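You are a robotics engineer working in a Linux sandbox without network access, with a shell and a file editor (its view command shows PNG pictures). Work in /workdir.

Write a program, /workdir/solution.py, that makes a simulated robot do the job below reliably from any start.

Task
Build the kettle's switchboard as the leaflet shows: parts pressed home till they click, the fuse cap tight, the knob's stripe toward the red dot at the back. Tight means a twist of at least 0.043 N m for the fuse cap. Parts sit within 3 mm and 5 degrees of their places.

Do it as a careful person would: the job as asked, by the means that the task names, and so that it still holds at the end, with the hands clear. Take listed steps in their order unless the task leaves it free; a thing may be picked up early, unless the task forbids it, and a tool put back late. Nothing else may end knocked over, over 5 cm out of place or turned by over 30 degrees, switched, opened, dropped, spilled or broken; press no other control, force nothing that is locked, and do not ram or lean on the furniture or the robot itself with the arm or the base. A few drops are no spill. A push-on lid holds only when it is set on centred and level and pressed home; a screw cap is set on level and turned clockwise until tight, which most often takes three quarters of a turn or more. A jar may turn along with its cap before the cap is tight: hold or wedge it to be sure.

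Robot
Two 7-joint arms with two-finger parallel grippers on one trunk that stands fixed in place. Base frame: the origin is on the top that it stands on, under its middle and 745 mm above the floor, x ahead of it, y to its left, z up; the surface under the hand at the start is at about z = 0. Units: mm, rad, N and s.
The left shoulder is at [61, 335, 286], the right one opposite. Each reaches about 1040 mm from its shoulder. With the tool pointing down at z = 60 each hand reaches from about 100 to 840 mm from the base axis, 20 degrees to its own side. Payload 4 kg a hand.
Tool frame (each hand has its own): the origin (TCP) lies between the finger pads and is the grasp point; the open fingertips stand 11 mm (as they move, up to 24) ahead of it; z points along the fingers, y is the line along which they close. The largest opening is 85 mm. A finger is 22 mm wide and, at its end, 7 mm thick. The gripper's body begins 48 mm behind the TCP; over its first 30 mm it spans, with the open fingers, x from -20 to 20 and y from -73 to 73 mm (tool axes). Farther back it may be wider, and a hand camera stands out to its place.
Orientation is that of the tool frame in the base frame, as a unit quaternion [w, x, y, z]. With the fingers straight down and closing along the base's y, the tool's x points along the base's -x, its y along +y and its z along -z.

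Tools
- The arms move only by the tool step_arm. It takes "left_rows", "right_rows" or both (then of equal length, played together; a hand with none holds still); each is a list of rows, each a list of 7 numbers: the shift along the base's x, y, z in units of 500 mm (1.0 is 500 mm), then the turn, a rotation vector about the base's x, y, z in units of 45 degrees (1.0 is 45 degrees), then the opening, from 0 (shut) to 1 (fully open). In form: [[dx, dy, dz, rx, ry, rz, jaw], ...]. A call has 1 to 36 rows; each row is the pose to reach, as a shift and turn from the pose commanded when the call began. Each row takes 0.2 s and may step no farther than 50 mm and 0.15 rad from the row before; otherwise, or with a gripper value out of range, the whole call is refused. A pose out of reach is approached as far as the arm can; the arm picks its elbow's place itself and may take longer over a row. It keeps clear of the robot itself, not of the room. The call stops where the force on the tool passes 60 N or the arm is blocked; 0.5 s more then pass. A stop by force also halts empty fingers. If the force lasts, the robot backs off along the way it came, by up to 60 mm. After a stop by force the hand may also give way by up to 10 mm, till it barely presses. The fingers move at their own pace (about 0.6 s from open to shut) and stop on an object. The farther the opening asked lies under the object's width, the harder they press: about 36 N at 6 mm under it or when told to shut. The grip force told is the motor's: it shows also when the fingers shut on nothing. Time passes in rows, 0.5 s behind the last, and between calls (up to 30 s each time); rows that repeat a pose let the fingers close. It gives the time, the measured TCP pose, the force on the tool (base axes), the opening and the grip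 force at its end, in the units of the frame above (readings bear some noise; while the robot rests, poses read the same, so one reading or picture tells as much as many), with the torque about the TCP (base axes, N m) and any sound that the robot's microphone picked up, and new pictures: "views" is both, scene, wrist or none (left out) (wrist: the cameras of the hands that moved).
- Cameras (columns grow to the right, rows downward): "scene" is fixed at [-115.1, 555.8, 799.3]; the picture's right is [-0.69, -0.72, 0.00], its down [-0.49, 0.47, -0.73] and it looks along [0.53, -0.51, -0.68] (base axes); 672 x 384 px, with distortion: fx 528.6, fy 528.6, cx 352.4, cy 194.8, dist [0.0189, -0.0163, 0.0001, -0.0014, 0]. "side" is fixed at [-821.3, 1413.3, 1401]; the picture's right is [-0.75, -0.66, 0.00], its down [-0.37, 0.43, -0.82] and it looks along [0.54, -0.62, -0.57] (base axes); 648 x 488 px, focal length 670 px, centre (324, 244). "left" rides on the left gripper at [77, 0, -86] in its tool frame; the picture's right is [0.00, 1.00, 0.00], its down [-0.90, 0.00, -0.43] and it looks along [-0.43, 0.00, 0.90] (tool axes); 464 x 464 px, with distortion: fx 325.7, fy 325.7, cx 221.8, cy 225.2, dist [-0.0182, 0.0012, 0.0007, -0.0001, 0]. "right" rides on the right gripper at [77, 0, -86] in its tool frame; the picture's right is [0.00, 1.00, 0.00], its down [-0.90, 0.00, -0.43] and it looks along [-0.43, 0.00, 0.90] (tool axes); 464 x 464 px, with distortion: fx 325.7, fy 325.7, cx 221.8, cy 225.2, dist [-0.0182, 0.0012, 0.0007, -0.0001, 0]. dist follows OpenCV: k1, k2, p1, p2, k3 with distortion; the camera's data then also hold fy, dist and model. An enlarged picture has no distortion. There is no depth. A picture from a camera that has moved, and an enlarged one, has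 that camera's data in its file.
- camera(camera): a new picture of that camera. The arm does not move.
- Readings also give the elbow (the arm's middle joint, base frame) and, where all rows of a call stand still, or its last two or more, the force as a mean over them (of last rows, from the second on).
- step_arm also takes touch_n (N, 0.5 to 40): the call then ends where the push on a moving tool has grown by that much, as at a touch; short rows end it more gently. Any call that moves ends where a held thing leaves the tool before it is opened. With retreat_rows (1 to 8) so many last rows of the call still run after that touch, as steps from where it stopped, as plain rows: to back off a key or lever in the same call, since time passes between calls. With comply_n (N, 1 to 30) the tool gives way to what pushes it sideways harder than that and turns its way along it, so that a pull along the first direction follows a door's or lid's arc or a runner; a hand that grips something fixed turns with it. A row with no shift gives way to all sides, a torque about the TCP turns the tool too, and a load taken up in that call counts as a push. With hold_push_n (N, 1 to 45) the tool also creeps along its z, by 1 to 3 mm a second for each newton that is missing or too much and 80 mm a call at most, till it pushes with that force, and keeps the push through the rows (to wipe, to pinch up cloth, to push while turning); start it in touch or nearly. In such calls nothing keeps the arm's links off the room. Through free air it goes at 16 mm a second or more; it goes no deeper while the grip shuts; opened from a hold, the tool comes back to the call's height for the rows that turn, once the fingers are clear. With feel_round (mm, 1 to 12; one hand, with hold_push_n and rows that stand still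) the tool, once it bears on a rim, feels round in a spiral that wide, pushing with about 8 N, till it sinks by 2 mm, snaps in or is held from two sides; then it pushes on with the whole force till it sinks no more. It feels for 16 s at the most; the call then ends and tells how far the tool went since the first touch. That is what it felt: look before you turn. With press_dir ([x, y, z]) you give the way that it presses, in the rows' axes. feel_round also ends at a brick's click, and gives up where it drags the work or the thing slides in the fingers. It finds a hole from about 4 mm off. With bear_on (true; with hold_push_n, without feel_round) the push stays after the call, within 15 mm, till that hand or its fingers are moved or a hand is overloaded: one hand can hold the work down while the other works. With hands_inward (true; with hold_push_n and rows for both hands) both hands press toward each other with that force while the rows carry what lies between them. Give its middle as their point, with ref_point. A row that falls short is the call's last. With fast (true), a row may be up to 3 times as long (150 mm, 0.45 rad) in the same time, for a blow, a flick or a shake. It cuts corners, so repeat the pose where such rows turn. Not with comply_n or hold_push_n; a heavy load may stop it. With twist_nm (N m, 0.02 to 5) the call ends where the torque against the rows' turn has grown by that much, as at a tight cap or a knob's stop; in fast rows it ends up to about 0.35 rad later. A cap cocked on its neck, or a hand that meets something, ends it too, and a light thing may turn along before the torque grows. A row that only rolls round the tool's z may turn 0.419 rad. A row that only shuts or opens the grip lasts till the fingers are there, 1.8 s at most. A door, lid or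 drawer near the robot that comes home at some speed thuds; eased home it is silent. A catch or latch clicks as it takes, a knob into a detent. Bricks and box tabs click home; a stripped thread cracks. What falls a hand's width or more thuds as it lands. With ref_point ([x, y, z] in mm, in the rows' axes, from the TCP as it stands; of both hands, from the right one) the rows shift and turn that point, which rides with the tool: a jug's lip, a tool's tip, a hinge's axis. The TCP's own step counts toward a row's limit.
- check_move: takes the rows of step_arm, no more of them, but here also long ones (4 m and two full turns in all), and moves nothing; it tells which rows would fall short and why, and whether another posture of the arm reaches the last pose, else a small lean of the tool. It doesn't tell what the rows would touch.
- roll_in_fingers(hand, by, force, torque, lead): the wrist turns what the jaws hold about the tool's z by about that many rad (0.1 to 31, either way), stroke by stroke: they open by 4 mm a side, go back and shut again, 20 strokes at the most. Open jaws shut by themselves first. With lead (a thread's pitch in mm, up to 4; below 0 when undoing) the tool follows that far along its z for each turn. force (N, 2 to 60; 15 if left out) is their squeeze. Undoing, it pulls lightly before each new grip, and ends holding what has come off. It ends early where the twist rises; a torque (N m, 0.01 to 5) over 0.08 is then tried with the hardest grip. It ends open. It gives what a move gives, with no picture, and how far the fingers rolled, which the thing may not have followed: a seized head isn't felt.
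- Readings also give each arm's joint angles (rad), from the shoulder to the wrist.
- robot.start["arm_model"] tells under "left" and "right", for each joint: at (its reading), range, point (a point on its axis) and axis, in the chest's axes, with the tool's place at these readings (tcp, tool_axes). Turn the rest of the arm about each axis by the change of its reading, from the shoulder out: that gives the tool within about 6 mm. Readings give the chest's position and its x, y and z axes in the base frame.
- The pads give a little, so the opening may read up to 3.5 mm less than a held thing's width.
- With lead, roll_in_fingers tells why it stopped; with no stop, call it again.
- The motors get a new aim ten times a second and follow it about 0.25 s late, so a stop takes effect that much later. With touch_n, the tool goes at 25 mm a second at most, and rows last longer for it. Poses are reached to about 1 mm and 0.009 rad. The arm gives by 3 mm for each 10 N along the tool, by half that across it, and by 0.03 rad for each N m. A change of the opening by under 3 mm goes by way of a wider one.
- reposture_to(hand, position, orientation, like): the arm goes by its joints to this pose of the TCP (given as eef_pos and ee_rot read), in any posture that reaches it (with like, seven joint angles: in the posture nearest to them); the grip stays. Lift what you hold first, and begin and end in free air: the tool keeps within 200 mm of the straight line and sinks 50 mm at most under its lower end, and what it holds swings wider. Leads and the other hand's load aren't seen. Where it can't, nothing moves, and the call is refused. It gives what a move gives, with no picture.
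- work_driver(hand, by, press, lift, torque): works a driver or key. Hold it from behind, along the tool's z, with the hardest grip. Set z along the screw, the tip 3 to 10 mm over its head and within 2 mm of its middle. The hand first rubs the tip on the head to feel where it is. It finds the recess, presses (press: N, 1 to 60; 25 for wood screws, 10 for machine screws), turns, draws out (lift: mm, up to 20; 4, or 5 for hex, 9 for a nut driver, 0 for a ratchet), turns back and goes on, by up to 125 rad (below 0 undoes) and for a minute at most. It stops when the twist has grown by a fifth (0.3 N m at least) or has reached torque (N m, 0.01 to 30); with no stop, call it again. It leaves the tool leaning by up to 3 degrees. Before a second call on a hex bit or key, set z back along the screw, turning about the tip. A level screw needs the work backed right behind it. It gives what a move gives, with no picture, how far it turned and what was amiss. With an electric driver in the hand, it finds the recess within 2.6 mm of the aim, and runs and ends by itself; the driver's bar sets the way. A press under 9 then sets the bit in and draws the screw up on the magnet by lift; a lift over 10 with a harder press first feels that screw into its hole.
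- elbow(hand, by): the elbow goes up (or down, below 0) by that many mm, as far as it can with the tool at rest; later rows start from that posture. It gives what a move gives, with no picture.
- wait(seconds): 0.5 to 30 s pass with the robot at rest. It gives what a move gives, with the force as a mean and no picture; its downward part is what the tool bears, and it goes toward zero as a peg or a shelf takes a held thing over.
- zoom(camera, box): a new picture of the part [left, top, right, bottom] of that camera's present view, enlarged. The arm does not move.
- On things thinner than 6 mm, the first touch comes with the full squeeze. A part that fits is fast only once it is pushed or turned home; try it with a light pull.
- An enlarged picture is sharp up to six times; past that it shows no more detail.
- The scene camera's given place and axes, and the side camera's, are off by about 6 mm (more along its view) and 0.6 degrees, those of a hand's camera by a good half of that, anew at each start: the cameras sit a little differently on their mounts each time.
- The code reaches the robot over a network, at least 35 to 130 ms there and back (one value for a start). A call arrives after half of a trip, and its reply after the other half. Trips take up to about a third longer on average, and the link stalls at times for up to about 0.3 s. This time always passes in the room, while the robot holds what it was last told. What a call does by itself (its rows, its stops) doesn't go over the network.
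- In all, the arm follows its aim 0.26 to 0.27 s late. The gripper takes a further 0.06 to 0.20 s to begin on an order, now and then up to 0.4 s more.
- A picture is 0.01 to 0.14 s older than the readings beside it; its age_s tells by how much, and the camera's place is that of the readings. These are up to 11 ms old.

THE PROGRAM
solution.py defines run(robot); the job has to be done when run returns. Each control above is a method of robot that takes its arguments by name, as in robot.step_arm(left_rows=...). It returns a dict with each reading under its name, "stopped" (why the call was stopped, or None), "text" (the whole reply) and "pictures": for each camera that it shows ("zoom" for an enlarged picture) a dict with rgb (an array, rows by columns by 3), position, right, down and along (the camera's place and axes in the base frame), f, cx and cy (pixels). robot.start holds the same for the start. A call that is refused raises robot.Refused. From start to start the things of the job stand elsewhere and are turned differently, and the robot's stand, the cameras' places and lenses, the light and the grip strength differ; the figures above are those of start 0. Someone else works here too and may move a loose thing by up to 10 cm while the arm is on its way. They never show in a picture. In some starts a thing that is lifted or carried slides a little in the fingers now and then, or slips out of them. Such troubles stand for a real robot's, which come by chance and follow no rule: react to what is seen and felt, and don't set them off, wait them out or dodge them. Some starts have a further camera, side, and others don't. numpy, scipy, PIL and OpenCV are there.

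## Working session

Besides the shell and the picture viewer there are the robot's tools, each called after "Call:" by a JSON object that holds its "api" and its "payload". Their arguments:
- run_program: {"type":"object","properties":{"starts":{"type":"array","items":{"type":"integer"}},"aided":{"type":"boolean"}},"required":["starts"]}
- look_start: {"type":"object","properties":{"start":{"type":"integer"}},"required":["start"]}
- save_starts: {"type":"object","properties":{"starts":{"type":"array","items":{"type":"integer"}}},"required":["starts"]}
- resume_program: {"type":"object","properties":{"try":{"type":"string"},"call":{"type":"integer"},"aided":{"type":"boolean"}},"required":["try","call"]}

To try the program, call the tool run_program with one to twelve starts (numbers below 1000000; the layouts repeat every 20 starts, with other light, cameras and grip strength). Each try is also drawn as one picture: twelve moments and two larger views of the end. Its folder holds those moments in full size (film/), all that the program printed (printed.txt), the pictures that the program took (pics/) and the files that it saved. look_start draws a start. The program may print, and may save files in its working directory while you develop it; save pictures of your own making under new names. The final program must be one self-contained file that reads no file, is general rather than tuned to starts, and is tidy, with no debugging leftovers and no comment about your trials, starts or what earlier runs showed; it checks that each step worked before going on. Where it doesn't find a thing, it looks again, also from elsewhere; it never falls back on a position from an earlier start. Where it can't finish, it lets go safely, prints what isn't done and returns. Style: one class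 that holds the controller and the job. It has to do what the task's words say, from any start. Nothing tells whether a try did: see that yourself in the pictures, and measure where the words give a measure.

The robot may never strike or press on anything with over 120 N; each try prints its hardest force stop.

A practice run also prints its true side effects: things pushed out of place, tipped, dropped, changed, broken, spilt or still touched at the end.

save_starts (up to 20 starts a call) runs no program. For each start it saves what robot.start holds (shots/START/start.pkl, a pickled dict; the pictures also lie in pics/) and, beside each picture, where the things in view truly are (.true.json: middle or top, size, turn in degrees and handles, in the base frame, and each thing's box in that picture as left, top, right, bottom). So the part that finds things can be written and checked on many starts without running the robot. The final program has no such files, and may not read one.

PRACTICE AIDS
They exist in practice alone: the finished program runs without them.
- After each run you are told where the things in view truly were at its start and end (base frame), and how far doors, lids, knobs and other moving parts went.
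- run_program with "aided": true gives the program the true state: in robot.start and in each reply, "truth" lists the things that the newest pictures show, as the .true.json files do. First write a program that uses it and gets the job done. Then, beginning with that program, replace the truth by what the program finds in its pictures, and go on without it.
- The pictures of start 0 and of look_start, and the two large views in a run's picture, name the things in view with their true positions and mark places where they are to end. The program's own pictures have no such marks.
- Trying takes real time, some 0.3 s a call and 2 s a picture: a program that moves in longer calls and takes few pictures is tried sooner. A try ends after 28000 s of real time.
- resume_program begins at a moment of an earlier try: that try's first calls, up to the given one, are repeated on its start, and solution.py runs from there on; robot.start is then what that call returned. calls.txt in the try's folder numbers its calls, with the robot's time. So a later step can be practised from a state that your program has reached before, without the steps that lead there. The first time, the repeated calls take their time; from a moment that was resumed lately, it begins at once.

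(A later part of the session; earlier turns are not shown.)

```bash
cd /workdir; cat src/d_arm.py src/e_grasps.py
```

```text
# ---------------------------------------------------------------- arm kinematics

HANDS = ("left", "right")
DOWN = pose(np.diag([-1.0, 1.0, -1.0]))
CAMERA_PLACE = np.array([77.0, 0.0, -86.0])
CAMERA_IN_TOOL = pose(np.array([[0, 1, 0], [-0.9027, 0, -0.4303], [-0.4303, 0, 0.9027]]).T, CAMERA_PLACE)
ELBOW_UP = np.array([0.0, 0.5, 0.0, 1.7, 0.0, 0.9, 0.0])


def other_hand(hand):
    return HANDS[1 - HANDS.index(hand)]


def make_arm(model, chest):
    return SimpleNamespace(at=np.array(model["at"]), limits=np.array(model["range"]).T,
                           points=apply(chest, model["point"]), axes=unit(np.array(model["axis"]) @ chest[:3, :3].T),
                           tool=chest @ pose(np.array(model["tool_axes"]).T, model["tcp"]))


def forward(arm, Q):
    """Joint places, joint axes and tool poses for rows of joint angles."""
    R, t = np.tile(np.eye(3), (len(Q), 1, 1)), np.zeros((len(Q), 3))
    places, axes = [], []
    for point, axis, angle in zip(arm.points, arm.axes, (Q - arm.at).T):
        places.append(R @ point + t)
        axes.append(R @ axis)
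        K = np.cross(np.eye(3), axis)
        R = R @ (np.eye(3) + np.sin(angle)[:, None, None] * K + (1 - np.cos(angle))[:, None, None] * (K @ K))
        t = places[-1] - R @ point
    tools = np.tile(np.eye(4), (len(Q), 1, 1))
    tools[:, :3, :3], tools[:, :3, 3] = R @ arm.tool[:3, :3], R @ arm.tool[:3, 3] + t
    return np.stack(places, 1), np.stack(axes, 1), tools


def discomfort(arm, Q):
    """A cost, with its slope, for joints near their ends and for an elbow that leans aside."""
    room = np.array([0.5, 0.4, 0.5, 0.12, 0.5, 0.35, 0.5])
    over = (np.maximum(0, Q - arm.limits[1] + room) - np.maximum(0, arm.limits[0] + room - Q)) / room
    lean = np.array([0.02, 0, 0.3, 0, 0.03, 0, 0.02])
    return (over ** 2 + lean * Q ** 2).sum(1), 2 * (over / room + lean * Q)


def solve_joints(arm, targets, Q, rounds=30):
    """Joint angles for the tool poses, starting from Q, and which of the poses were reached."""
    Q = np.array(Q, float)
    for left in range(rounds, -1, -1):
        places, axes, tools = forward(arm, Q)
        error = np.c_[(targets[:, :3, 3] - tools[:, :3, 3]) / 300,
                      Rotation.from_matrix(targets[:, :3, :3] @ tools[:, :3, :3].transpose(0, 2, 1)).as_rotvec()]
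        if not left:
            return Q, np.linalg.norm(error, axis=1) < 0.006
        J = np.concatenate([np.cross(axes, tools[:, None, :3, 3] - places) / 300, axes], 2)
        back = J @ np.linalg.inv(J.transpose(0, 2, 1) @ J + 1e-3 * np.eye(6))
        ease = -np.clip(0.15 * discomfort(arm, Q)[1], -0.25, 0.25) * (left > 4)
        step = ease + np.einsum("nij,nj->ni", back, error - np.einsum("nij,ni->nj", J, ease))
        step /= np.maximum(1, np.abs(step).max(1, keepdims=True) / 0.5)
        Q = np.clip(Q + step, arm.limits[0] + 0.02, arm.limits[1] - 0.02)


def seed_postures(arm, target):
    """Elbow-up postures that face the target's wrist, with several twists of elbow and wrist."""
    reach = target[:3, 3] - 300 * target[:3, 2] - arm.points[1]
    facing = np.arctan2(reach[1], reach[0]) * np.sign(arm.axes[0, 2])
    seeds = [ELBOW_UP + (facing + swing, 0, swing * 1.3, 0, wrist, bend, roll)
             for swing, wrist, bend in ((0, 0, 0), (0, 0, -1.7), (0.7, 1.3, 0), (-0.7, -1.3, 0), (0, 1.3, -1.7), (0, -1.3, -1.7))
             for roll in (-1.6, 1.6)]
    return np.clip(seeds, *arm.limits)


def best_postures(arm, targets):
    """For each tool pose the postures that reach it with their discomfort, the easiest first."""
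    seeds = np.array([seed_postures(arm, T) for T in targets])
    Q, reached = solve_joints(arm, np.repeat(np.array(targets), seeds.shape[1], 0), seeds.reshape(-1, 7))
    cost = np.where(reached, discomfort(arm, Q)[0], np.inf).reshape(seeds.shape[:2])
    return [[(c[i], q[i]) for i in np.argsort(c) if np.isfinite(c[i])] for c, q in zip(cost, Q.reshape(seeds.shape))]


def glide(A, B, roll_turns=0, stride=45.0):
    """Tool poses from A to B, a row apart: the tool leans over directly and rolls about itself on the way."""
    lean = np.cross(A[:3, 2], B[:3, 2])
    lean = unit(lean) * np.radians(angle_between(A[:3, 2], B[:3, 2]))
    rest = (twist([*lean, 0, 0, 0]) @ A)[:3, :3].T @ B[:3, :3]
    roll = np.arctan2(rest[1, 0], rest[0, 0]) + 2 * np.pi * roll_turns
    way = B[:3, 3] - A[:3, 3]
    count = int(max(np.linalg.norm(way) / stride, np.hypot(np.linalg.norm(lean), roll) / 0.14)) + 1
    return [pose((twist([*lean * t, 0, 0, 0]) @ A @ turn(EZ, np.degrees(roll) * t))[:3, :3], A[:3, 3] + way * t)
            for t in np.arange(1, count + 1) / count]


def through(poses, roll_turns=0, stride=45.0):
    """Rows along the poses; the extra turns are made on the leg that turns most."""
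    legs = [(A, B) for A, B in zip(poses, poses[1:]) if max(gap(A, B)) > 0.01] or [(poses[0], poses[-1])]
    widest = np.argmax([gap(A, B)[1] for A, B in legs])
    return [T for i, (A, B) in enumerate(legs) for T in glide(A, B, roll_turns * (i == widest), stride)]


def track(arm, path, q):
    """The joint angles along a path that begins near the posture q, or None where the arm cannot follow."""
    Q = [q]
    for T in path:
        found, reached = solve_joints(arm, T[None], Q[-1][None], 7)
        if not reached[0] or np.abs(found[0] - Q[-1]).max() > 0.6:
            return None
        Q.append(found[0])
    return np.array(Q[1:])


def alike(arm, first, second):
    """Whether two postures hold the elbow and the wrist in much the same way."""
    elbows = forward(arm, np.array([first, second]))[0][:, 3]
    return np.linalg.norm(elbows[0] - elbows[1]) < 160 and np.abs(first - second)[4:].max() < 1.2


def short_swings(arm, first, last):
    """Postures on the way to the last, so close together that the tool goes about straight from one to the next."""
    places = forward(arm, np.linspace(first, last, 20))[2][:, :3, 3]
    stray = np.linalg.norm(places - np.linspace(places[0], places[-1], 20), axis=1).max()
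    if stray < 130 and places[:, 2].min() > places[[0, -1], 2].min() - 30:
        return [last]
    return short_swings(arm, first, (first + last) / 2) + short_swings(arm, (first + last) / 2, last)


def raised(T, level):
    return shift(z=max(0.0, level - T[2, 3])) @ T


def detour(A, B):
    """A pose half way between two, drawn in to where the arms have most room."""
    path = glide(A, B, stride=10)
    T = path[len(path) // 2].copy()
    T[0, 3] = 330
    return T


def upright_tool(x, y, z, yaw=180.0, lean=0.0):
    return shift(x, y, z) @ turn(EZ, yaw) @ turn(EY, lean) @ DOWN


def camera_over(x, y, z, yaw=180.0, lean=0.0):
    """The tool pose that puts its camera at this place."""
    return upright_tool(x, y, z, yaw, lean) @ shift(*-CAMERA_PLACE)


PARKED = {"left": upright_tool(290, 540, 320), "right": upright_tool(290, -540, 320)}
STATIONS = [(hand, camera_over(x, side * y - 20, 430, lean=lean)) for hand, side in zip(HANDS, (1, -1))
            for x, y, lean in ((430, 400, 25), (430, 140, 25), (300, 140, 0), (300, 400, 0))]
FURTHER_STATIONS = [(hand, camera_over(x, side * y - 20, 400, 180 + side * yaw, lean)) for hand, side in zip(HANDS, (1, -1))
                    for x, y, yaw, lean in ((500, 480, 0, 35), (480, 280, -50, 25), (380, 0, -70, 15), (230, 0, 0, 20),
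                                            (260, 230, 0, 10), (250, 560, 0, 15))]


# ---------------------------------------------------------------- the robot as spheres (x, y, z, radius) among solids

def tip_depth(opening):
    return float(np.interp(opening, (0, 10, 25, 40, 50, 60, 70, 85), (24.2, 24.4, 23.9, 22.5, 21, 18.9, 16.4, 11)))


def chain(a, b, radius, count):
    return np.c_[np.linspace(a, b, count), np.full(count, float(radius))]


PALM = np.array([(0, -18, -70, 21), (0, 18, -70, 21), (0, -26, -88, 22), (0, 26, -88, 22), (-20, 0, -106, 22),
                 (20, 0, -106, 22), (0, 0, -118, 41), (0, 0, -150, 43), (0, 0, -190, 46), (0, 0, -230, 46),
                 (0, 0, -270, 50), (0, 0, -305, 55), (-46, -10, -98, 16), (-46, 10, -98, 16), (-46, -10, -118, 16),
                 (-46, 10, -118, 16), (83, 0, -102, 24), (55, 0, -116, 12), (62, -25, -160, 24), (62, 25, -160, 24)], float)
MAST = np.vstack([chain((0, 0, 15), (0, 0, 75), 47, 3), chain((55, 0, 105), (-100, 0, 105), 32, 6),
                  chain((0, 0, 130), (-170, 0, 780), 24, 18), [(-140, 0, 880, 90)]])


def hand_spheres(opening):
    y, z = opening / 2, tip_depth(opening)
    crank = 0.8 * (1 - opening / 85) - 0.12
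    knuckle, link = np.array([0, y + 25.7, z - 51]), np.array([0, 30.6 + 31.7 * np.cos(crank), -83.5 + 31.7 * np.sin(crank)])
    finger = [chain((x, y + 3.3, z - 3.3), (x, y + 3.3, z - 34), 3.3, 6) for x in (-7.7, 0, 7.7)]
    finger += [chain((x, y + 1, z - 1), (x, y + 5.6, z - 1), 1, 2) for x in (-10, 10)]
    finger += [chain((x, y + 8, z - 10), (x, y + 8, z - 34), 4.5, 4) for x in (-3.5, 3.5)]
    for x in (-8, 8):
        finger += [chain((x, y + 8, z - 43), knuckle + (x, 0, 0), 7, 3), chain(knuckle + (x, 0, -8), link + (x, 0, 0), 8, 5),
                   chain((1.5 * x, y + 7, z - 46), (1.5 * x, 13, -77), 7.5, 4)[:3]]
    finger = np.vstack(finger)
    return np.vstack([finger, finger * (1, -1, 1, 1), PALM])


def carried(tools, spheres):
    """The spheres as each of the poses carries them."""
    tools = np.asarray(tools)
    centres = spheres[:, :3] @ np.swapaxes(tools[..., :3, :3], -1, -2) + tools[..., None, :3, 3]
    return np.concatenate([centres, np.broadcast_to(spheres[:, 3:], centres.shape[:-1] + (1,))], -1)


def link_spheres(arm, Q):
    """Upper arm and forearm for rows of joint angles."""
    places = forward(arm, np.atleast_2d(Q))[0]
    centres = np.concatenate([np.linspace(places[:, 1], places[:, 3], 8, axis=1),
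                              np.linspace(places[:, 3], places[:, 5], 6, axis=1)[:, 1:]], 1)
    radii = np.array([60, 58, 54, 52, 50, 50, 56, 60, 54, 48, 46, 46, 52.0])
    return np.concatenate([centres, np.broadcast_to(radii[:, None], centres.shape[:2] + (1,))], -1)


def arm_spheres(arm, posture, tool):
    return np.vstack([link_spheres(arm, posture)[0], carried(tool, np.vstack([PALM, chain((0, -30, -20), (0, 30, -20), 45, 2)]))])


def column_spheres(arm):
    x, y = arm.points[0, :2]
    return np.vstack([chain((x, y, 10), (x, y, 220), 48, 8), [(x, y, 286, 62)]])


def clearance(spheres, solids=(), others=None):
    """For each set of spheres the least gap to the solids (planes, corners) and to other spheres."""
    spheres = np.asarray(spheres, np.float32)
    flat = spheres.reshape(-1, 4)
    low, high = flat[:, :3] - flat[:, 3:] - 40, flat[:, :3] + flat[:, 3:] + 40
    gaps = np.full(len(flat), 40, np.float32)
    for planes, corners in solids:
        near = np.flatnonzero(((high > corners.min(0)) & (low < corners.max(0))).all(1))
        gaps[near] = np.minimum(gaps[near], (flat[near, :3] @ planes[:, :3].T + planes[:, 3]).max(1) - flat[near, 3])
    if others is not None:
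        for x, y, z, radius in others[((others[:, :3] + others[:, 3:] > low.min(0))
                                       & (others[:, :3] - others[:, 3:] < high.max(0))).all(1)].astype(np.float32):
            gaps = np.minimum(gaps, np.sqrt((flat[:, 0] - x) ** 2 + (flat[:, 1] - y) ** 2 + (flat[:, 2] - z) ** 2) - flat[:, 3] - radius)
    return gaps.reshape(spheres.shape[:-1]).min(-1)


def solid(points, T=np.eye(4)):
    corners = apply(T, points)
    return planes_of(corners).astype(np.float32), corners
# ---------------------------------------------------------------- ways to hold a part

BACK_OFF, LEAST_ROOM, STEEPEST, SPARE = 45.0, 1.2, 70.0, 7.0


def slant(tool):
    """How far a tool leans from straight down, in degrees."""
    return 180 - tilt(tool)


def holds_for(part, T):
    """For each direction from which the fingers can take a part at T: tool poses in the part's axes and their costs."""
    low, high = part.band
    lying = part.is_round and 30 < tilt(T) < 150
    offsets = np.array([*itertools.product((40,) if part is FRAME else (0, -7, 7), np.arange(4, 20, 1.5))])
    for azimuth in np.arange(0, 360, 30 if part.is_round else 90) + lying * np.degrees(np.arctan2(T[2, 1], T[2, 0])):
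        width, breadth = part.shape.size[:2] if azimuth % 180 else part.shape.size[1::-1]
        half = 2.5 if part.is_round else breadth / 2 - 0.5
        face = np.array([(x, 0, z) for x in np.arange(-half, half + 0.1) for z in np.arange(low + 0.5, high) - (low + high) / 2])
        for lean in (0,) if part is FRAME else range(-180, 180, 15):
            direction = turn(EY, lean) @ DOWN
            centred = turn(EZ, azimuth) @ shift(z=(low + high) / 2) @ direction
            if width > 70 or slant(T @ centred) > STEEPEST:
                continue
            x, _, z = (face @ direction[:3, :3]).T
            slides, tips = offsets[:, 0], z.min() - 0.5 + offsets[:, 1]
            covered = ((np.abs(x - slides[:, None]) <= 11) & (z < tips[:, None] - 1)).sum(1)
            costs = np.where(covered > 12, -0.5 * np.log(covered / 200 + 1e-6), np.inf) + 0.015 * np.abs(slides - slides[0])
            yield SimpleNamespace(width=width, costs=costs, tools=np.array(
                [centred @ shift(slide, 0, tip - tip_depth(width)) for slide, tip in zip(slides, tips)]))


def working_spheres(width, spare=SPARE):
    """The hand, both shut on a thing and opened a little, with more of a margin around its body."""
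    spheres = np.vstack([hand_spheres(width), hand_spheres(width + spare)[:-len(PALM)]])
    spheres[:, 3] += np.clip(-spheres[:, 2] / 14, 0, 7)
    return spheres


def cramp(tools, spheres, solids, others):
    """A cost for each tool pose by how little room the hand has there and on its way out."""
    room = clearance(carried(tools, spheres), solids, others)
    fine = room > LEAST_ROOM
    if fine.any():
        way_out = tools[fine, None] @ np.array([shift(z=-BACK_OFF * share) for share in (0.3, 0.6, 1)])
        room[fine] = np.minimum(room[fine], clearance(carried(way_out, spheres), solids, others).min(1))
    return np.where(room > LEAST_ROOM, 1 / (np.abs(room) + 1), np.inf)


def steps_to_upright(T):
    return int(tilt(T) > 45) + int(tilt(T) > 112)


def set_on(part, spot, turned):
    """The pose of a part that rests, turned so, on a spot."""
    corners = part.shape.corners @ turned[:3, :3].T
    return pose(turned[:3, :3], spot - [*(turned[:2, :3] @ part.shape.middle), corners[:, 2].min()])


def righting_tools(part, T):
    """The two poses, half way between level and upright, in which a hand would take a lying part to stand it up."""
    middle, yaw = apply(T, part.shape.middle), np.degrees(np.arctan2(T[1, 2], T[0, 2]))
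    return np.array([upright_tool(*middle + 22 * unit(T[:3, 2] + EZ), yaw, 45) @ turn(EZ, roll) for roll in (0, 180)])


def resting_places(part, T, spots):
    """Poses in which a part that lies at T can be set down for a new grip, with what the detour costs."""
    ups = [EX, -EX] + [EY, -EY] * (not part.is_round) + [EZ] * (part.stand is None)
    if part.is_round:
        ups[:2] = unit(ring(2, 0, sides=12) @ turn(EZ, -np.degrees(np.arctan2(T[2, 1], T[2, 0])))[:3, :3])
    for (rank, spot), up, yaw in itertools.product(enumerate(spots), ups, range(0, 360, 45)):
        place = set_on(part, spot, turn(EZ, yaw) @ leaning(up, EZ))
        steps = steps_to_upright(place)
        if up @ T[2, :3] > -0.3 or steps == 0:
            awkward = steps * 0.5 * abs(place[0, 2]) + 0.3 * abs(up[1]) * (part.stand is None and not part.is_round)
            yield place, 1.5 * (1 + steps) + 4 * (steps >= steps_to_upright(T)) + 0.15 * rank + awkward
```

```bash
cd /workdir; cat src/y1_control.py src/y2_search.py
```

```text
# ---------------------------------------------------------------- the controller and the job

class Builder:
    """Drives the two arms and builds the switchboard."""

    def __init__(self, robot):
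        self.robot, self.reply = robot, robot.start
        chest = pose(np.array(robot.start["chest axes"]).T, robot.start["chest position"])
        self.arms = {hand: make_arm(robot.start["arm_model"][hand], chest) for hand in HANDS}
        self.lenses = {hand: robot.start["pictures"][hand] for hand in HANDS}
        self.aim = {hand: self.measured(hand) for hand in HANDS}
        self.opening = dict.fromkeys(HANDS, 85.0)
        self.mount = dict.fromkeys(HANDS, CAMERA_IN_TOOL)
        self.troubles = (RuntimeError, ValueError, cv2.error, robot.Refused)
        self.random = np.random.default_rng(0)
        self.held = None
        self.board = self.case = self.leaflet = None
        self.mat, self.loose, self.last_seen = {}, {}, {}
        self.built, self.sounds, self.failures = [], [], []
        self.parked_spheres = {hand: arm_spheres(arm, best_postures(arm, [PARKED[hand]])[0][0][1], PARKED[hand])
                               for hand, arm in self.arms.items()}

    # ------------------------------------------------------------ readings and plain moves

    def order(self, control, **arguments):
        """Call one of the robot's controls; True when it ran to its end."""
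        self.reply = getattr(self.robot, control)(**arguments)
        for line in re.findall(r"heard: (.*)", self.reply["text"]):
            self.sounds += re.findall(r"snap|click|pop|crack|thud", line)
        return not self.reply["stopped"] and "out of reach" not in self.reply["text"]

    def measured(self, hand):
        w, x, y, z = self.reply[hand + "_ee_rot"]
        return pose(Rotation.from_quat([x, y, z, w]).as_matrix(), self.reply[hand + "_eef_pos"])

    def joints(self, hand):
        return np.array(self.reply[hand + "_joint angles"], float)

    def width(self, hand):
        return float(self.reply[hand + "_width"])

    def follow(self, hand, path, **options):
        """Play the tool poses as rows; True when they ran to their end."""
        for first in range(0, len(path), 20):
            start, leg = self.aim[hand], path[first:first + 20]
            rows = [[*(T[:3, 3] - start[:3, 3]) / 500, *rotvec(T @ inverse(start)) / (np.pi / 4), self.opening[hand] / 85]
                    for T in leg]
            arrived = self.order("step_arm", **{hand + "_rows": np.array(rows).tolist()}, **options)
            self.aim[hand] = self.reckon(hand, [start, *leg], arrived)
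            if not arrived:
                return False
        return True

    def reckon(self, hand, path, arrived):
        """The pose that the arm now tends to: the rows' end, mended a little by the reading, which scatters around it."""
        now = self.measured(hand)
        if not arrived:
            on_line = "row's line" in self.reply["text"]
            return min(through(path, stride=0.25), key=lambda T: sum(gap(T, now))) if on_line else now
        if np.linalg.norm(self.reply[hand + "_force"]) > 2.5:
            return path[-1]
        trust = 0.25 if 0.1 < gap(path[-2], path[-1])[0] < 16 else 0.0
        return pose(now[:3, :3], path[-1][:3, 3] + trust * (now - path[-1])[:3, 3])

    def move(self, hand, goal, stride=45.0, rest=0, **options):
        return self.follow(hand, glide(self.aim[hand], goal, stride=stride) + [goal] * rest, **options)

    def grip(self, hand, opening):
        self.opening[hand] = float(np.clip(opening, 0, 85))
        return self.follow(hand, [self.aim[hand]])

    def swing(self, hand, goal, posture):
        x, y, z, w = Rotation.from_matrix(goal[:3, :3]).as_quat().tolist()
        arrived = self.order("reposture_to", hand=hand, position=goal[:3, 3].tolist(), orientation=[w, x, y, z],
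                             like=posture.tolist())
        self.aim[hand] = goal if arrived else self.measured(hand)
        return arrived

    # ------------------------------------------------------------ getting about

    def things(self, but=()):
        """Everything that stands on the table, by name: its shape and pose."""
        things = {name: (PARTS[name].shape, T) for name, T in self.loose.items() if name not in but}
        things.update({name: (PARTS[name].shape, self.case @ PARTS[name].seat) for name in self.built})
        return {**things, "board": (BOARD, self.board), "case": (CASE, self.case), "leaflet": (LEAFLET, self.leaflet)}

    def obstacles(self, but=()):
        if self.board is None:
            return [solid(points) for points in UNSEEN_ROOM]
        return [solid(LEAFLET_ROOM, self.leaflet), *[solid(points, self.board) for points in ROOM],
                *[solid(points, T) for shape, T in self.things(but).values() for points, _ in shape.solids]]

    def bystander(self, hand):
        """The other arm, as it stands."""
        other = other_hand(hand)
        return arm_spheres(self.arms[other], self.joints(other), self.measured(other))

    def trunk_spheres(self):
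        return np.vstack([MAST, *map(column_spheres, self.arms.values())])

    def tool_spheres(self, hand):
        """The hand with what it holds, in the tool's axes."""
        spheres = hand_spheres(max(self.opening[hand], min(self.width(hand), 85)))
        if self.held and self.held.hand == hand:
            points = apply(self.held.T, self.held.part.shape.points[::5])
            spheres = np.vstack([spheres, np.c_[points, np.zeros(len(points))]])
        return spheres

    def room_for_links(self, hand, Q, solids, bystander):
        links = link_spheres(self.arms[hand], Q)
        others = np.vstack([MAST, column_spheres(self.arms[other_hand(hand)]), bystander])
        return np.minimum(clearance(links[:, 2:], solids, others),
                          clearance(links[:, -3:], (), column_spheres(self.arms[hand])))

    def find_way(self, hand, goal, posture, roundabout=False):
        """A clear way to a pose: rows, then swings of the joints where rows would strain the arm, then rows again."""
        start, now, arm = self.aim[hand], self.joints(hand), self.arms[hand]
        solids, bystander = self.obstacles(), self.bystander(hand)
        spheres, others = self.tool_spheres(hand), np.vstack([self.trunk_spheres(), bystander])
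        strain = discomfort(arm, np.array([now, posture]))[0].max()

        def room(tools, Q):
            if Q is None:
                return clearance(carried(tools, spheres), solids, others)
            return self.room_for_links(hand, Q, solids, bystander)

        def is_clear(tools, margin, Q=None):
            ends = room([start, goal], None if Q is None else np.array([now, posture]))
            away = np.linalg.norm(np.array(tools)[:, None, :3, 3] - [start[:3, 3], goal[:3, 3]], axis=2)
            return (room(tools, Q) > np.minimum(margin, (ends + 0.15 * np.maximum(0, away - 30)).min(1)) - 1).all()

        def by_rows(A, B, margin):
            routes = [([start, A, B, goal], turns) for turns in ((0, -1, 1) if gap(start, goal)[1] > 70 else (0,))]
            for corners, turns in [*routes, ([start, A, detour(A, B), B, goal], 0)]:
                path = through(corners, turns)
                Q = track(arm, path, now) if is_clear(through(corners, turns, 15), margin) else None
                if (Q is not None and alike(arm, Q[-1], posture) and is_clear(path, margin, Q)
                        and discomfort(arm, Q)[0].max() < strain + 0.4):
                    return path, [], []

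        def by_swings(A, B, margin, detours):
            up, down = through([start, A]), through([B, goal])
            rising, sinking = track(arm, up, now), track(arm, through([goal, B]), posture)
            if min(A[2, 3], B[2, 3]) < 125 or rising is None or sinking is None or not is_clear(up + down, margin):
                return None
            first, last = rising[-1], sinking[-1]
            aside = self.random.normal(size=(detours, 7)) * np.linspace(0.2, 0.9, detours)[:, None]
            middles = np.clip((first + last) / 2 + aside, arm.limits[0] + 0.15, arm.limits[1] - 0.15)
            for corners in [(first, middle, last) for middle in middles] or [(first, last)]:
                legs = list(zip(corners, corners[1:]))
                Q = np.vstack([np.linspace(*leg, 30) for leg in legs])
                tools = forward(arm, Q)[2]
                if is_clear(tools, margin + 11) and is_clear(tools, margin + 6, Q):
                    stops = np.array([stop for leg in legs for stop in short_swings(arm, *leg)])
                    swings = list(zip([*forward(arm, stops)[2][:-1], B], stops))
                    return up if A[2, 3] > start[2, 3] else [], swings, down if B[2, 3] > goal[2, 3] else []

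        def ways(margin):
            levels = [0, *(z for z in (130, 170, 230, 300, 380, 440) if z > min(start[2, 3], goal[2, 3]))]
            ends = [(raised(start, level), raised(goal, level)) for level in levels]
            for A, B in ends:
                yield by_rows(A, B, margin)
                if not roundabout:
                    yield by_swings(A, B, margin, 0)
            for A, B in ends:
                yield by_swings(A, B, margin, 20)

        return next(filter(None, itertools.chain(ways(14), ways(6))), None)

    def travel(self, hand, goal, posture=None):
        """Bring the hand to a pose; True when it got there."""
        postures = [q for _, q in best_postures(self.arms[hand], [goal])[0][:1]] if posture is None else [posture]
        for roundabout in (False, True):
            way = self.find_way(hand, goal, postures[0], roundabout) if postures else None
            if way is None:
                break
            before, swings, after = way
            with contextlib.suppress(self.robot.Refused):
                return self.follow(hand, before) and all(self.swing(hand, *swing) for swing in swings) and self.follow(hand, after)
        return False

    def is_parked(self, hand):
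        return gap(self.aim[hand], PARKED[hand])[0] < 10

    def park(self, hand):
        return self.is_parked(hand) or self.travel(hand, PARKED[hand])

    def go(self, hand, goal, posture=None):
        """Travel once the other arm is out of the way."""
        self.park(other_hand(hand))
        return self.travel(hand, goal, posture)

    # ------------------------------------------------------------ looking

    def look(self, hand, point=None, size=None, pixels=None):
        """A picture by the hand's camera: all that it sees, or so many mm around a point."""
        lens = self.lenses[hand]
        full = np.array(lens["rgb"].shape[1::-1])
        box = [0, 0, *full]
        if point is not None:
            local = apply(inverse(self.measured(hand) @ self.mount[hand]), point)
            depth = max(local[2], 30)
            half = np.clip(size / 2 * lens["f"] / depth, full.min() / 12 + 1, full.min() / 2)
            middle = np.clip((lens["cx"], lens["cy"]) + lens["f"] * local[:2] / depth, half, full - half)
            box = [*np.round(middle - half), *np.minimum(np.round(middle - half) + round(2 * half), full)]
        picture = self.robot.zoom(camera=hand, box=[int(side) for side in box])["pictures"]["zoom"]
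        view = make_view(picture, hand, self.measured(hand)[:3, 3], self.mount[hand], pixels)
        fingers = hand_spheres(min(self.width(hand), 85))
        mask_robot(view, np.vstack([carried(view.tool, fingers[fingers[:, 2] > -95]), self.trunk_spheres(),
                                    self.bystander(hand)]), -0.6 if self.held else 2.5)
        if self.mat.get(hand) is not None:
            read_shades(view, self.mat[hand])
        return view


    # ------------------------------------------------------------ finding the workplace and the parts

    def survey(self):
        for hand in HANDS:
            self.move(hand, raised(self.aim[hand], 330))
        for hand in HANDS * 2:
            self.park(hand)
        views = self.find_workplace()
        self.calibrate_cameras()
        for view in views:
            view.T = view.tool @ self.mount[view.hand]
        self.board = best_fit(BOARD, around(self.board, 4), views, (8, 5, 3, 2, 1.5), LEVEL)[0]
        self.leaflet = best_fit(LEAFLET, around(self.leaflet, 4), views, (8, 5, 3, 2, 1.5), LEVEL)[0]
        self.last_seen[FRAME.name] = self.board @ FRAME_REST
        self.locate_frame(views)

    def find_workplace(self):
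        """Find the board, the case and the leaflet; gives the views that show them."""
        views = []
        for pair in ((1, 5), (2, 6), (0, 4), (3, 7)):
            views += [self.look(hand) for hand, station in (STATIONS[i] for i in pair) if self.go(hand, station)]
            for view in views:
                if self.mat.get(view.hand) is None:
                    self.mat[view.hand] = mat_colour(view)
            if any(self.mat.get(hand) is None for hand in HANDS):
                continue
            for view in views:
                read_shades(view, self.mat[view.hand])
            mat = np.vstack([on_level(view, np.argwhere(FITS[COLOURS.index("mat")][view.shade] > 0.7)[::20, ::-1], BOARD_TOP)
                             for view in views])
            x, y, _ = np.percentile(mat, (2, 98), 0).mean(0)
            board, board_support = find_level(BOARD, shift(x, y, BOARD_TOP) @ turn(EZ, -90), (50, 90, 15), views)
            case, case_support = find_level(CASE, board @ shift(0, 40, CASE_TOP - BOARD_TOP), (110, 110, 20), views)
            if min(board_support, case_support) > 0.25:
                self.leaflet = find_level(LEAFLET, board @ shift(90, 175, -BOARD_TOP), (70, 200, 10), views)[0]
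                self.board, self.case = board, case
                return views
        raise RuntimeError("the case on its board is not to be seen")

    def calibrate_cameras(self):
        """Learn how the cameras sit on the hands by looking at the case from far and near."""
        for _ in range(3):
            x, y, _ = self.case[:3, 3]
            views = []
            for hand, side, far in (("right", -1, STATIONS[5][1]), ("left", 1, STATIONS[1][1])):
                if self.go(hand, far):
                    views.append(self.look(hand, self.case[:3, 3], 340))
                for near in (camera_over(x + 60, y, 290), camera_over(x, y - side * 80, 270, 90 * side)):
                    if any(self.go(hand, shift(-back) @ near) for back in (0, 40, 80)):
                        views.append(self.look(hand))
            mounts, case, hands = calibrate(views, self.mount, self.case)
            for view in views:
                view.T = view.tool @ mounts[view.hand]
            agreeing = [view.hand for view in views if edge_support(CASE, case, [view], 1.0)[0] > 0.4]
            if all(min(hands.count(hand), agreeing.count(hand)) >= 2 for hand in HANDS) and len(agreeing) >= len(hands):
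                self.mount, self.case = mounts, case
                return
            self.find_case()
        raise RuntimeError("the cameras do not agree on where the case is")

    def find_case(self):
        """Look for the case afresh, from high up."""
        shape, views = assembly(*self.built), []
        for hand, station in (STATIONS[i] for i in (1, 5, 6, 2)):
            if self.go(hand, station):
                views.append(self.look(hand))
                case, support = find_level(shape, self.case, (110, 110, 30), views)
                if support > 0.45:
                    self.case = case
                    return
        raise RuntimeError("the case is not to be seen")

    def missing(self):
        return [name for name in PARTS if name not in self.loose and name not in self.built]

    def forget(self, name):
        if name in self.loose:
            self.last_seen[name] = self.loose.pop(name)

    def search(self, part):
        """Look for a part, first where it last was and then all over the table; other parts are noted on the way."""
        rounds = [STATIONS, FURTHER_STATIONS]
        if part.name in self.last_seen:
            place = self.last_seen[part.name][:2, 3]
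            rounds.insert(0, sorted(STATIONS, key=lambda station: np.linalg.norm(station[1][:2, 3] - (40, 0) - place))[:2])
        close_views = []
        for stations in rounds:
            wide_views = [self.scan(hand, part, close_views) for hand, station in stations if self.go(hand, station)]
            if FRAME.name in self.missing():
                self.locate_frame(wide_views)
            self.name_spots(close_views)
            if part.name in self.loose:
                return
        raise RuntimeError(f"the {part.name} is not to be seen")

    def scan(self, hand, wanted, close_views):
        """Look around from here, and closely at whatever is not accounted for; gives the wide view."""
        if self.opening[hand] < 85:
            self.grip(hand, 85)
        wide = self.look(hand)
        explain(wide, self.things(but=self.loose), 4)
        for name, T in list(self.loose.items()):
            colour, area = colour_scores(PARTS[name].shape, T[None], [wide], 300)
            if area[0] > 250 and colour[0] < -0.3 * area[0]:
                self.forget(name)
        for part in map(PARTS.get, self.missing()):
            if part.stand is not None:
                self.check_places(hand, wide, part, [self.board @ part.stand])
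        seat = self.case @ wanted.seat
        if wanted.name in self.last_seen.keys() - self.loose and beside(self.last_seen[wanted.name], seat) < 40:
            self.check_places(hand, wide, wanted, [shift(z=height) @ seat for height in np.arange(0, wanted.entry - 2, 4)])
        explain(wide, self.things(), 4)
        for spot in find_spots(wide, self.board):
            earlier = [view for view in close_views if view.clear and np.linalg.norm(view.aim - spot.point) < 20]
            if len(earlier) < (3 if spot.whole else 1):
                size = max(90, spot.size + 30)
                view = self.look(hand, spot.point, size, round(3.3 * size))
                view.aim, view.clear = spot.point, spot.whole
                close_views.append(view)
        return wide

    def check_places(self, hand, wide, part, places):
        """Note a part if it stands in one of these poses, which lie close together."""
        corners = apply(places[0], part.shape.corners)
        if in_sight(wide, corners[corners[:, 2] > corners[:, 2].max() - 12], surroundings(self.things()).screens).all():
            views = [self.look(hand, apply(places[0], part.shape.middle), max(90, 1.3 * part.shape.size.max()))]
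            found = self.fit_in_place(part, places, views)
            if found.plausible and beside(found.T, places[0]) < 5:
                self.loose[part.name] = found.T

    def fit_in_place(self, part, places, views):
        """The best fit of a part that stands upright in one of these poses, measured from its stand or from the case."""
        on_case = beside(places[0], self.case @ part.seat) < 10
        shape, base = (assembly(*self.built), self.case) if on_case else (BOARD, self.board)
        error = fit_pose(shape, base, views, (4, 2.5, 1.5, 1), (1e3, 1e3, 1e3, 0.02, 0.02, 1e3)) @ inverse(base)
        scene = surroundings(self.things(but=[part.name]))
        scene.screens = moved_planes(error, scene.screens)
        reaches = (0.7, 0.6) if part is FUSE else (2, 1.5, 1, 0.7)
        fits = [fit_pose(part.shape, error @ T, views, reaches, LEVEL, scene.screens) for T in places]
        return best_of(judge(part, follow_stripe(part, T, views, scene.screens), views, scene) for T in fits)

    def locate_frame(self, views):
        things = self.things()
        for view in views:
            explain(view, things, 0)
        place = self.last_seen[FRAME.name]
        found = find_frame(shift(*place[:3, 3]) @ turn(EZ, np.degrees(np.arctan2(place[1, 0], place[0, 0]))), views, surroundings(things))
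        if found.support > 0.4:
            self.loose[FRAME.name] = found.T

    def name_spots(self, views):
        """Recognise missing parts in close views; each one found makes its neighbours easier to make out."""
        found = True
        while found and set(self.missing()) - {FRAME.name}:
            things = self.things()
            spots = []
            for view in views:
                explain(view, things)
                spots += [spot for spot in find_spots(view, self.board) if spot.whole or np.linalg.norm(spot.point - view.aim) < 35]
            found = identify([name for name in self.missing() if name != FRAME.name], spots, surroundings(things))
            self.loose.update({name: fit.T for name, fit in found.items()})

    def look_at_part(self, hand, part, T):
        """Fit a part close up near the pose where it should be."""
        scene = surroundings(self.things(but=[part.name]))
        views = [self.look(hand, apply(T, part.shape.middle), 1.3 * part.shape.size.max() + 40)]
        if part.stand is not None and gap(T, self.board @ part.stand)[0] < 6 and tilt(T) < 5:
            found = self.fit_in_place(part, [self.board @ part.stand], views)
            if found.plausible and found.support > 0.55:
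                return found
        found = refine(part, T, views, scene)
        if found.support < 0.55:
            steps = [(keep, 30, (size, size, size), (size, size, size / 3)) for keep, size in ((1, 5), (8, 4), (6, 2), (3, 1))]
            guesses = climb(part.shape, T[None], views, steps, lambda poses: poses, 200)
            found = best_of([found, *(refine(part, guess, views, scene) for guess in guesses)])
        other = found if part is FRAME else best_lookalike(found, views, scene)
        found = other if other.score > 1.03 * found.score else found
        found.T = follow_stripe(part, found.T, views, scene.screens)
        return found
```

```bash
cd /workdir; cat src/y3_plan.py src/y4_job.py
```

```text
    # ------------------------------------------------------------ choosing a hand and a grip

    def free_spots(self, part, near):
        """A few flat places with room around them, within easy reach and not far from a point."""
        heights = height_map(self.things(but=[part.name]))
        spots = np.array([(x, y, 0.0) for x in range(200, 500, 12) for y in range(-400, 360, 12)])
        levels = height_under(heights, spots[:, None] + ring(66, 0, sides=12))
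        spots[:, 2] = levels[:, 0]
        tall = [(planes, corners) for planes, corners in self.obstacles(but=[part.name]) if corners[:, 2].max() > BOARD_TOP + 1]
        room = clearance(np.c_[spots + 10 * EZ, np.full(len(spots), 35)][:, None], tall)
        merit = room - 0.03 * np.linalg.norm(spots - near, axis=1) - 0.3 * np.maximum(0, spots[:, 0] - self.leaflet[0, 3] + 130)
        chosen = []
        for i in np.argsort(-merit):
            if len(chosen) < 3 and room[i] > 3 and np.ptp(levels[i]) < 1 and all(np.linalg.norm(spots[i] - spot) > 90 for spot in chosen):
                chosen.append(spots[i])
        return chosen

    def destinations(self, part, T, solids):
        """Where a part that lies at T may be taken: its seat, or a place for a new grip."""
        for seat in seats(part):
            yield SimpleNamespace(T=shift(z=part.release) @ self.case @ seat, seat=seat, cost=0, weight=2.5,
                                  steepest=20 if part.stand is None else 50)
        room_to_right = {}
        for place, cost in () if part is FRAME else resting_places(part, T, self.free_spots(part, T[:3, 3])):
            tools = righting_tools(part, place)
            key = (*np.round(tools[0, :2, 3] / 30), *np.round(place[:3, 2], 1))
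            if key not in room_to_right:
                room_to_right[key] = tilt(place) < 45 or clearance(carried(tools, PALM), solids, self.trunk_spheres()).max() > 22
            if room_to_right[key]:
                yield SimpleNamespace(T=shift(z=0.6) @ place, seat=None, cost=cost, weight=0.6, steepest=STEEPEST)

    def reach(self, hand, tool, solids):
        """The easiest posture in which an arm works at a tool pose and backs off from it, and its cost."""
        arm, bystander = self.arms[hand], self.parked_spheres[other_hand(hand)]
        if clearance(carried([tool, tool @ shift(z=-BACK_OFF), shift(z=120) @ tool], PALM), (), bystander).min() > 30:
            for cost, posture in best_postures(arm, [tool])[0][:6:2]:
                Q = track(arm, [shift(z=20) @ tool, tool @ shift(z=-BACK_OFF)], posture)
                if Q is not None and self.room_for_links(hand, np.vstack([posture, Q]), solids, bystander).min() > 12:
                    return Q[-1], cost
        return None, np.inf

    def plan(self, part):
        """The hand, the grip and the destination that bring a loose part on at the least cost."""
        T, solids, trunk = self.loose[part.name], self.obstacles(but=[part.name]), self.trunk_spheres()
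        destinations, options, postures = list(self.destinations(part, T, solids)), [], {}
        for hold in holds_for(part, T):
            hold.spheres = working_spheres(hold.width)
            hold.costs += cramp(T @ hold.tools, hold.spheres, solids, trunk) + 0.6 * (slant(T @ hold.tools[0]) / 45) ** 2
            for goal in destinations if np.isfinite(hold.costs).any() else ():
                lean = slant(goal.T @ hold.tools[0])
                if lean < goal.steepest:
                    options.append((hold.costs.min() + goal.cost + goal.weight * (lean / 45) ** 2, hold, goal))

        def posture_for(hand, tool):
            key = (hand, *np.round(tool[:3, :3] * 20).flat, *np.round(tool[:3, 3] / 12))
            if key not in postures:
                postures[key] = self.reach(hand, tool, solids)
            return postures[key]

        best = SimpleNamespace(cost=np.inf)
        for least, hold, goal in sorted(options, key=lambda option: option[0]):
            if least > best.cost - 0.3:
                break
            costs = least - hold.costs.min() + hold.costs + cramp(goal.T @ hold.tools, hold.spheres, solids, trunk)
            grasp = hold.tools[costs.argmin()]
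            for hand in HANDS:
                cost = costs.min() + 0.1 * self.is_parked(hand) + 1.5 * sum(
                    failed == hand and np.less(gap(tool, T @ grasp), (40, 25)).all() for failed, tool in self.failures)
                ends = []
                for tool in (T @ grasp, goal.T @ grasp):
                    if cost < best.cost:
                        ends.append(posture_for(hand, tool))
                        cost += ends[-1][1]
                if cost < best.cost:
                    cost += 0.04 * np.abs(ends[0][0] - ends[1][0]).sum()
                if cost < best.cost:
                    best = SimpleNamespace(cost=cost, part=part, hand=hand, grasp=grasp, width=hold.width, goal=goal,
                                           first_posture=ends[0][0], second_posture=ends[1][0])
        if np.isinf(best.cost):
            self.forget(part.name)
            raise RuntimeError("no hand can get at it")
        best.spare = next((spare for spare in (18, 14, 10) if cramp((T @ best.grasp)[None], working_spheres(best.width, spare + 4),
                                                                   solids, trunk)[0] < np.inf), SPARE)
        return best

    # ------------------------------------------------------------ picking and placing

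    def feel_way(self, hand, goal, force=6, slow=12.0):
        """Move straight to a goal, slowly over the last stretch; False where something is touched before."""
        path = glide(self.aim[hand], goal, stride=1.5)
        fast = max(0, len(path) - int(slow / 1.5))
        return self.follow(hand, path[:fast][::-3][::-1] + path[fast:], touch_n=force)

    def check_hold(self):
        held = self.held
        if abs(self.width(held.hand) - held.width) > min(4.5, 0.6 * held.width):
            self.last_seen[held.part.name], self.held = self.measured(held.hand) @ held.T, None
            raise RuntimeError("it is not in the fingers")

    def pick(self, plan):
        """Take a part up as planned; False if it turns out to lie differently."""
        part, hand = plan.part, plan.hand
        self.failures.append((hand, self.loose[part.name] @ plan.grasp))
        self.opening[hand] = min(85.0, plan.width + plan.spare)
        if not self.go(hand, self.loose[part.name] @ plan.grasp @ shift(z=-BACK_OFF), plan.first_posture):
            raise RuntimeError("the way to it is barred")
        found = self.look_at_part(hand, part, self.loose[part.name])
        if not found.plausible:
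            self.failures.pop()
            self.forget(part.name)
            raise RuntimeError("it is no longer where it was")
        away, turned = gap(found.T @ plan.grasp, self.loose[part.name] @ plan.grasp)
        self.loose[part.name], tool = found.T, found.T @ plan.grasp
        room = clearance(carried(tool, working_spheres(plan.width)), self.obstacles(but=[part.name]))
        if away > 8 or turned > 12 or room < 0.5:
            self.failures.pop()
            return False
        self.move(hand, tool @ shift(z=-0.6 * BACK_OFF), stride=12)
        if not self.feel_way(hand, tool):
            self.forget(part.name)
            raise RuntimeError("the fingers met something")
        self.grip(hand, 0)
        miss = inverse(self.measured(hand)) @ tool
        in_hand = twist([0, rotvec(miss)[1], 0, miss[0, 3], 0, miss[2, 3]]) @ inverse(plan.grasp)
        self.held = SimpleNamespace(hand=hand, part=part, T=in_hand, width=plan.width, sure=tilt(found.T) < 0.5)
        self.forget(part.name)
        self.check_hold()
        self.move(hand, shift(z=30) @ self.aim[hand], stride=8)
        self.check_hold()
        return True

    def carry(self, goal, posture=None):
        """Bring the held part to a pose."""
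        held = self.held
        for _ in range(2):
            arrived = self.travel(held.hand, goal @ inverse(held.T), posture)
            self.check_hold()
            if arrived:
                return
        raise RuntimeError("the way with it is barred")

    def sight_held(self, views):
        """Measure how the part lies in the fingers."""
        held, screens = self.held, surroundings(self.things()).screens
        tool = self.measured(held.hand)
        T, has_slipped = fit_in_hand(held, tool, views, screens)
        if edge_support(held.part.shape, T, views, 0.4, screens)[0] < 0.25:
            raise RuntimeError("it cannot be made out in the fingers")
        held.T, held.sure = inverse(tool) @ T, held.sure and not has_slipped

    def sight_case(self, views):
        """Measure where the case is, past whatever the hand holds."""
        shape, held = assembly(*self.built), self.held
        screens = moved_planes(self.measured(held.hand) @ held.T, held.part.shape.planes) if held else ()
        case, support = best_fit(shape, [self.case], views, (2.5, 1.5, 1, 0.7, 0.5), LEVEL, screens)
        if support < 0.4:
            case, support = best_fit(shape, [case, *around(self.case, 4)], views, (6, 4, 2.5, 1.5, 1, 0.5), LEVEL, screens)
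        if support > 0.25:
            self.case = case
        return support > 0.25

    def let_go(self):
        """Open the fingers a little and note where the part was left."""
        held, self.held = self.held, None
        self.loose[held.part.name] = self.measured(held.hand) @ held.T
        self.grip(held.hand, held.width + SPARE)

    def back_off(self, hand):
        self.move(hand, self.aim[hand] @ shift(z=-BACK_OFF), stride=12)

    def put_down(self, place, posture=None):
        """Set the held part down in a pose."""
        held = self.held
        self.carry(shift(z=35) @ place, posture)
        self.sight_held([self.look(held.hand, apply(shift(z=35) @ place, held.part.shape.middle), 1.6 * held.part.shape.size.max())])
        self.move(held.hand, shift(z=20) @ place @ inverse(held.T), stride=10)
        self.feel_way(held.hand, shift(z=-1.5) @ place @ inverse(held.T), force=4)
        self.check_hold()
        self.let_go()
        self.back_off(held.hand)

    def recover(self):
        """After a mishap: set down what is held and lift the hands clear."""
        if self.held:
            hand, part = self.held.hand, self.held.part
            T = self.measured(hand) @ self.held.T
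            self.move(hand, shift(z=float(np.clip(CASE_TOP + 45 - T[2, 3], 0, 60))) @ self.aim[hand], stride=8)
            turned = T if tilt(T) > 25 else leaning(T[:3, 2], EZ) @ T
            places = [self.board @ FRAME_REST @ seat for seat in seats(FRAME)] if part is FRAME else [
                set_on(part, spot, turned) for spot in self.free_spots(part, T[:3, 3])]
            for place in sorted(places, key=lambda place: round(gap(place, T)[1] / 90)):
                try:
                    if self.held and self.travel(hand, shift(z=30) @ place @ inverse(self.held.T)):
                        self.check_hold()
                        self.feel_way(hand, shift(z=-6) @ place @ inverse(self.held.T), force=4, slow=24)
                        self.let_go()
                except RuntimeError:
                    break
            if self.held:
                self.feel_way(hand, shift(z=-self.aim[hand][2, 3]) @ self.aim[hand], force=4, slow=0)
                self.let_go()
            self.forget(part.name)
        for hand in HANDS:
            if self.aim[hand][2, 3] < 125:
                self.back_off(hand)

    # ------------------------------------------------------------ fitting

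    def insert(self, plan):
        """Bring the held part into its guide and leave it there."""
        held, part, hand = self.held, plan.part, plan.hand

        def over(height):
            return shift(z=height) @ self.case @ plan.goal.seat @ inverse(held.T)

        def height():
            return (self.measured(hand) @ held.T - self.case @ part.seat)[2, 3]

        def sight(close):
            self.check_hold()
            views = [self.look(hand)]
            if close:
                for end in (-95, 0, 95) if part is FRAME else (0,):
                    point = apply(self.measured(hand) @ held.T, part.shape.middle + end * EX)
                    if in_picture(views[0], project(views[0], point)[0], -40):
                        views.append(self.look(hand, point, 80))
            self.sight_held(views[-1:] if part is not FRAME else views)
            if not self.sight_case(views):
                self.recover()
                self.find_case()
                raise RuntimeError("the case was not where it had been")

        hover = 42 - part.seat[2, 3]
        self.carry(shift(z=hover) @ self.case @ plan.goal.seat, plan.second_posture)
        sight(False)
        self.move(hand, over(hover - 3), stride=10)
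        self.feel_way(hand, over(part.entry + 4), slow=0)
        nudges = [(0, 0), (0, 0), (1, 0), (-1, 0), (0, 1), (0, -1), *((step, 0) for step in (2, -2, 3, -3) if part is FUSE)]
        for along, across in np.array(nudges) * (0.6 if part is FRAME else 1.2):
            sight(True)
            closing = self.aim[hand][:3, 1]
            aside = shift(*along * np.cross(closing, EZ) + across * closing)
            self.move(hand, aside @ over(part.entry + 2.5), stride=3)
            self.feel_way(hand, aside @ over(part.release), force=5, slow=30)
            self.check_hold()
            if height() < part.entry - 2.5:
                if height() > part.release + 1.5:
                    self.move(hand, shift(z=part.release - height()) @ self.aim[hand], stride=1.5)
                self.let_go()
                return
            if abs(height() - part.entry) < 2.5:
                held.T = inverse(self.measured(hand)) @ shift(z=part.entry - height()) @ self.measured(hand) @ held.T
                held.sure = True
            self.move(hand, shift(z=part.entry + 4 - height()) @ self.aim[hand], stride=3)
        raise RuntimeError("it does not enter its place")

    def stand_over(self, part, height, opening):
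        """Bring a hand upright over a part's seat, its fingertips at this height of the part; gives the hand and its pose."""
        tools = [self.case @ part.seat @ turn(EZ, angle) @ shift(z=height + tip_depth(opening)) @ DOWN
                 for angle in range(0, 360, 30 if part.is_round else 180)]
        hand, tool = min(itertools.product(HANDS, tools), key=lambda way: sum(gap(self.aim[way[0]], way[1])))
        away, turned = gap(self.aim[hand], tool)
        if away < 60 and turned < 30:
            self.move(hand, raised(self.aim[hand], tool[2, 3]), stride=8)
            self.opening[hand] = opening
            self.move(hand, tool, stride=15, rest=1)
            return hand, tool
        for hand in HANDS:
            if self.aim[hand][2, 3] < 160:
                self.back_off(hand)
        solids = self.obstacles()
        ways = [(self.reach(hand, shift(z=10) @ tool, solids), hand, tool) for hand in HANDS for tool in tools[::1 + 2 * part.is_round]]
        for (posture, _), hand, tool in sorted(ways, key=lambda way: way[0][1] + 0.3 * self.is_parked(way[1])):
            self.opening[hand] = opening
            if posture is not None and self.go(hand, shift(z=25) @ tool, posture) and self.move(hand, tool, stride=12):
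                return hand, tool
        raise RuntimeError("no hand gets over its place")

    def press(self, part, heard):
        """Press a part that sits in its guide home with the fingertips, which also feel its height; gives the hand."""
        opening, top, force = part.press
        lead = min(part.entry, part.release + 6) + 3
        hand, tool = self.stand_over(part, top + lead, opening)
        for push in (force, min(1.5 * force, 40)):
            overrun = max(4, push / 3.3)
            self.feel_way(hand, shift(z=-lead - overrun) @ tool, force=push, slow=lead / 2 + overrun)
            proud = self.measured(hand)[2, 3] - tool[2, 3] + lead
            self.move(hand, tool, stride=8)
            clicked = [sound for sound in self.sounds[heard:] if sound in ("snap", "click", "pop")][-1:] not in ([], ["pop"])
            if abs(proud) < 1.6 and (clicked or not part.clicks):
                return hand
        if abs(proud) < 1.6:
            print(f"The {part.name} sits at its depth, but no click was heard.")
            return hand
        self.forget(part.name)
        raise RuntimeError("it does not go home")

    def roll(self, hand, by):
        """Turn the cap in the fingers along its thread: by how much they rolled, and whether its twist stopped them."""
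        self.order("roll_in_fingers", hand=hand, by=by, force=15, torque=CAP_TORQUE, lead=float(np.copysign(CAP_PITCH, by)))
        self.aim[hand], self.opening[hand] = self.measured(hand), self.width(hand)
        rolled = re.search(r"fingers rolled: -?([\d.]+)", self.reply["text"])
        return float(rolled[1]) if rolled else 0.0, "twist" in (self.reply["stopped"] or "")

    def screw(self, part):
        """Turn the cap that sits on its neck till it is tight; one that jams early is undone and started again."""
        thread = (self.loose[part.name] - self.case @ part.seat)[2, 3] / CAP_PITCH * 2 * np.pi
        lead, opening, turned = part.band[1] + part.entry - 8, part.shape.size[0] + 12, 0.0
        hand, tool = self.stand_over(part, 11 + lead, opening)
        if not self.feel_way(hand, shift(z=-lead) @ tool):
            self.forget(part.name)
            raise RuntimeError("the fingers met something")
        for _ in range(4):
            rolled, stiff = self.roll(hand, 16)
            turned += rolled
            if stiff and (turned > 5 or thread < 7):
                return
            if stiff:
                self.roll(hand, -turned - 3)
                self.grip(hand, opening)
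                turned = 0.0
        self.forget(part.name)
        raise RuntimeError("it does not get tight")

    def turn_straight(self, part):
        """Turn the knob on its shaft till its stripe points the right way, and lift it so that its catch can take again."""
        T, width = self.loose[part.name], part.shape.size[0]
        lead = part.band[1] - 4
        hand, tool = self.stand_over(part, (T - self.case @ part.seat)[2, 3] + 8 + lead, width + 10)
        tool = shift(z=-lead) @ tool
        if self.feel_way(hand, tool):
            self.grip(hand, width - 4)
            self.move(hand, tool @ turn(EZ, misturn(part, inverse(self.case) @ T)), twist_nm=0.15)
            self.move(hand, shift(z=4) @ self.aim[hand], stride=2)
            self.grip(hand, width + 10)

    def in_guide(self, part):
        T = inverse(self.case) @ self.loose[part.name]
        offset = (T - part.seat)[:3, 3]
        return (np.linalg.norm(offset[:2]) < 3.5 and offset[2] < part.entry - 1 and tilt(T) < 10
                and (part.is_round or abs(misturn(part, T)) < 30))

    def advance(self, part, heard):
        """Take the next step with a part; True once it is in its place."""
        if part.name not in self.loose:
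            self.search(part)
        if not self.in_guide(part):
            plan = self.plan(part)
            if not self.pick(plan):
                return False
            if plan.goal.seat is None:
                self.put_down(plan.goal.T, plan.second_posture)
                return False
            self.insert(plan)
        if part is CAP:
            self.screw(part)
        elif part is KNOB and abs(misturn(part, inverse(self.case) @ self.loose[part.name])) > 3:
            self.turn_straight(part)
        return self.confirm(self.press(part, heard), part)

    def confirm(self, hand, part):
        """See whether a part sits in its place, the right way round."""
        self.forget(part.name)
        self.move(hand, shift(z=15) @ self.aim[hand], stride=15)
        self.sight_case([self.look(hand)])
        seat = self.case @ part.seat
        views = [self.look(hand, apply(seat, part.shape.middle), 1.3 * part.shape.size.max() + 30)]
        guesses = [T for T in lookalikes(part, seat) if tilt(T) < 1][:None if part.folds == 1 else 1]
        found = self.fit_in_place(part, guesses, views)
        if not found.plausible or gap(found.T, seat)[0] > 2.5:
            raise RuntimeError("it is not seen in its place")
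        if abs(misturn(part, inverse(self.case) @ found.T)) > 3.5:
            self.loose[part.name] = found.T
            return False
        self.built.append(part.name)
        return True

    def fit(self, part):
        heard, self.failures = len(self.sounds), []
        for _ in range(12):
            try:
                if self.advance(part, heard):
                    return
            except self.troubles as trouble:
                print(f"Trouble with the {part.name}: {trouble}.")
                self.recover()
        raise RuntimeError(f"the {part.name} could not be fitted")

    def build(self):
        try:
            self.survey()
            for part in PARTS.values():
                self.fit(part)
            print("The switchboard is built.")
        except self.troubles as trouble:
            print(f"Stopped: {trouble}. Not done: {', '.join(name for name in PARTS if name not in self.built)}.")
        with contextlib.suppress(*self.troubles):
            self.recover()
        for hand in HANDS * 2:
            self.park(hand)


def run(robot):
    Builder(robot).build()
```

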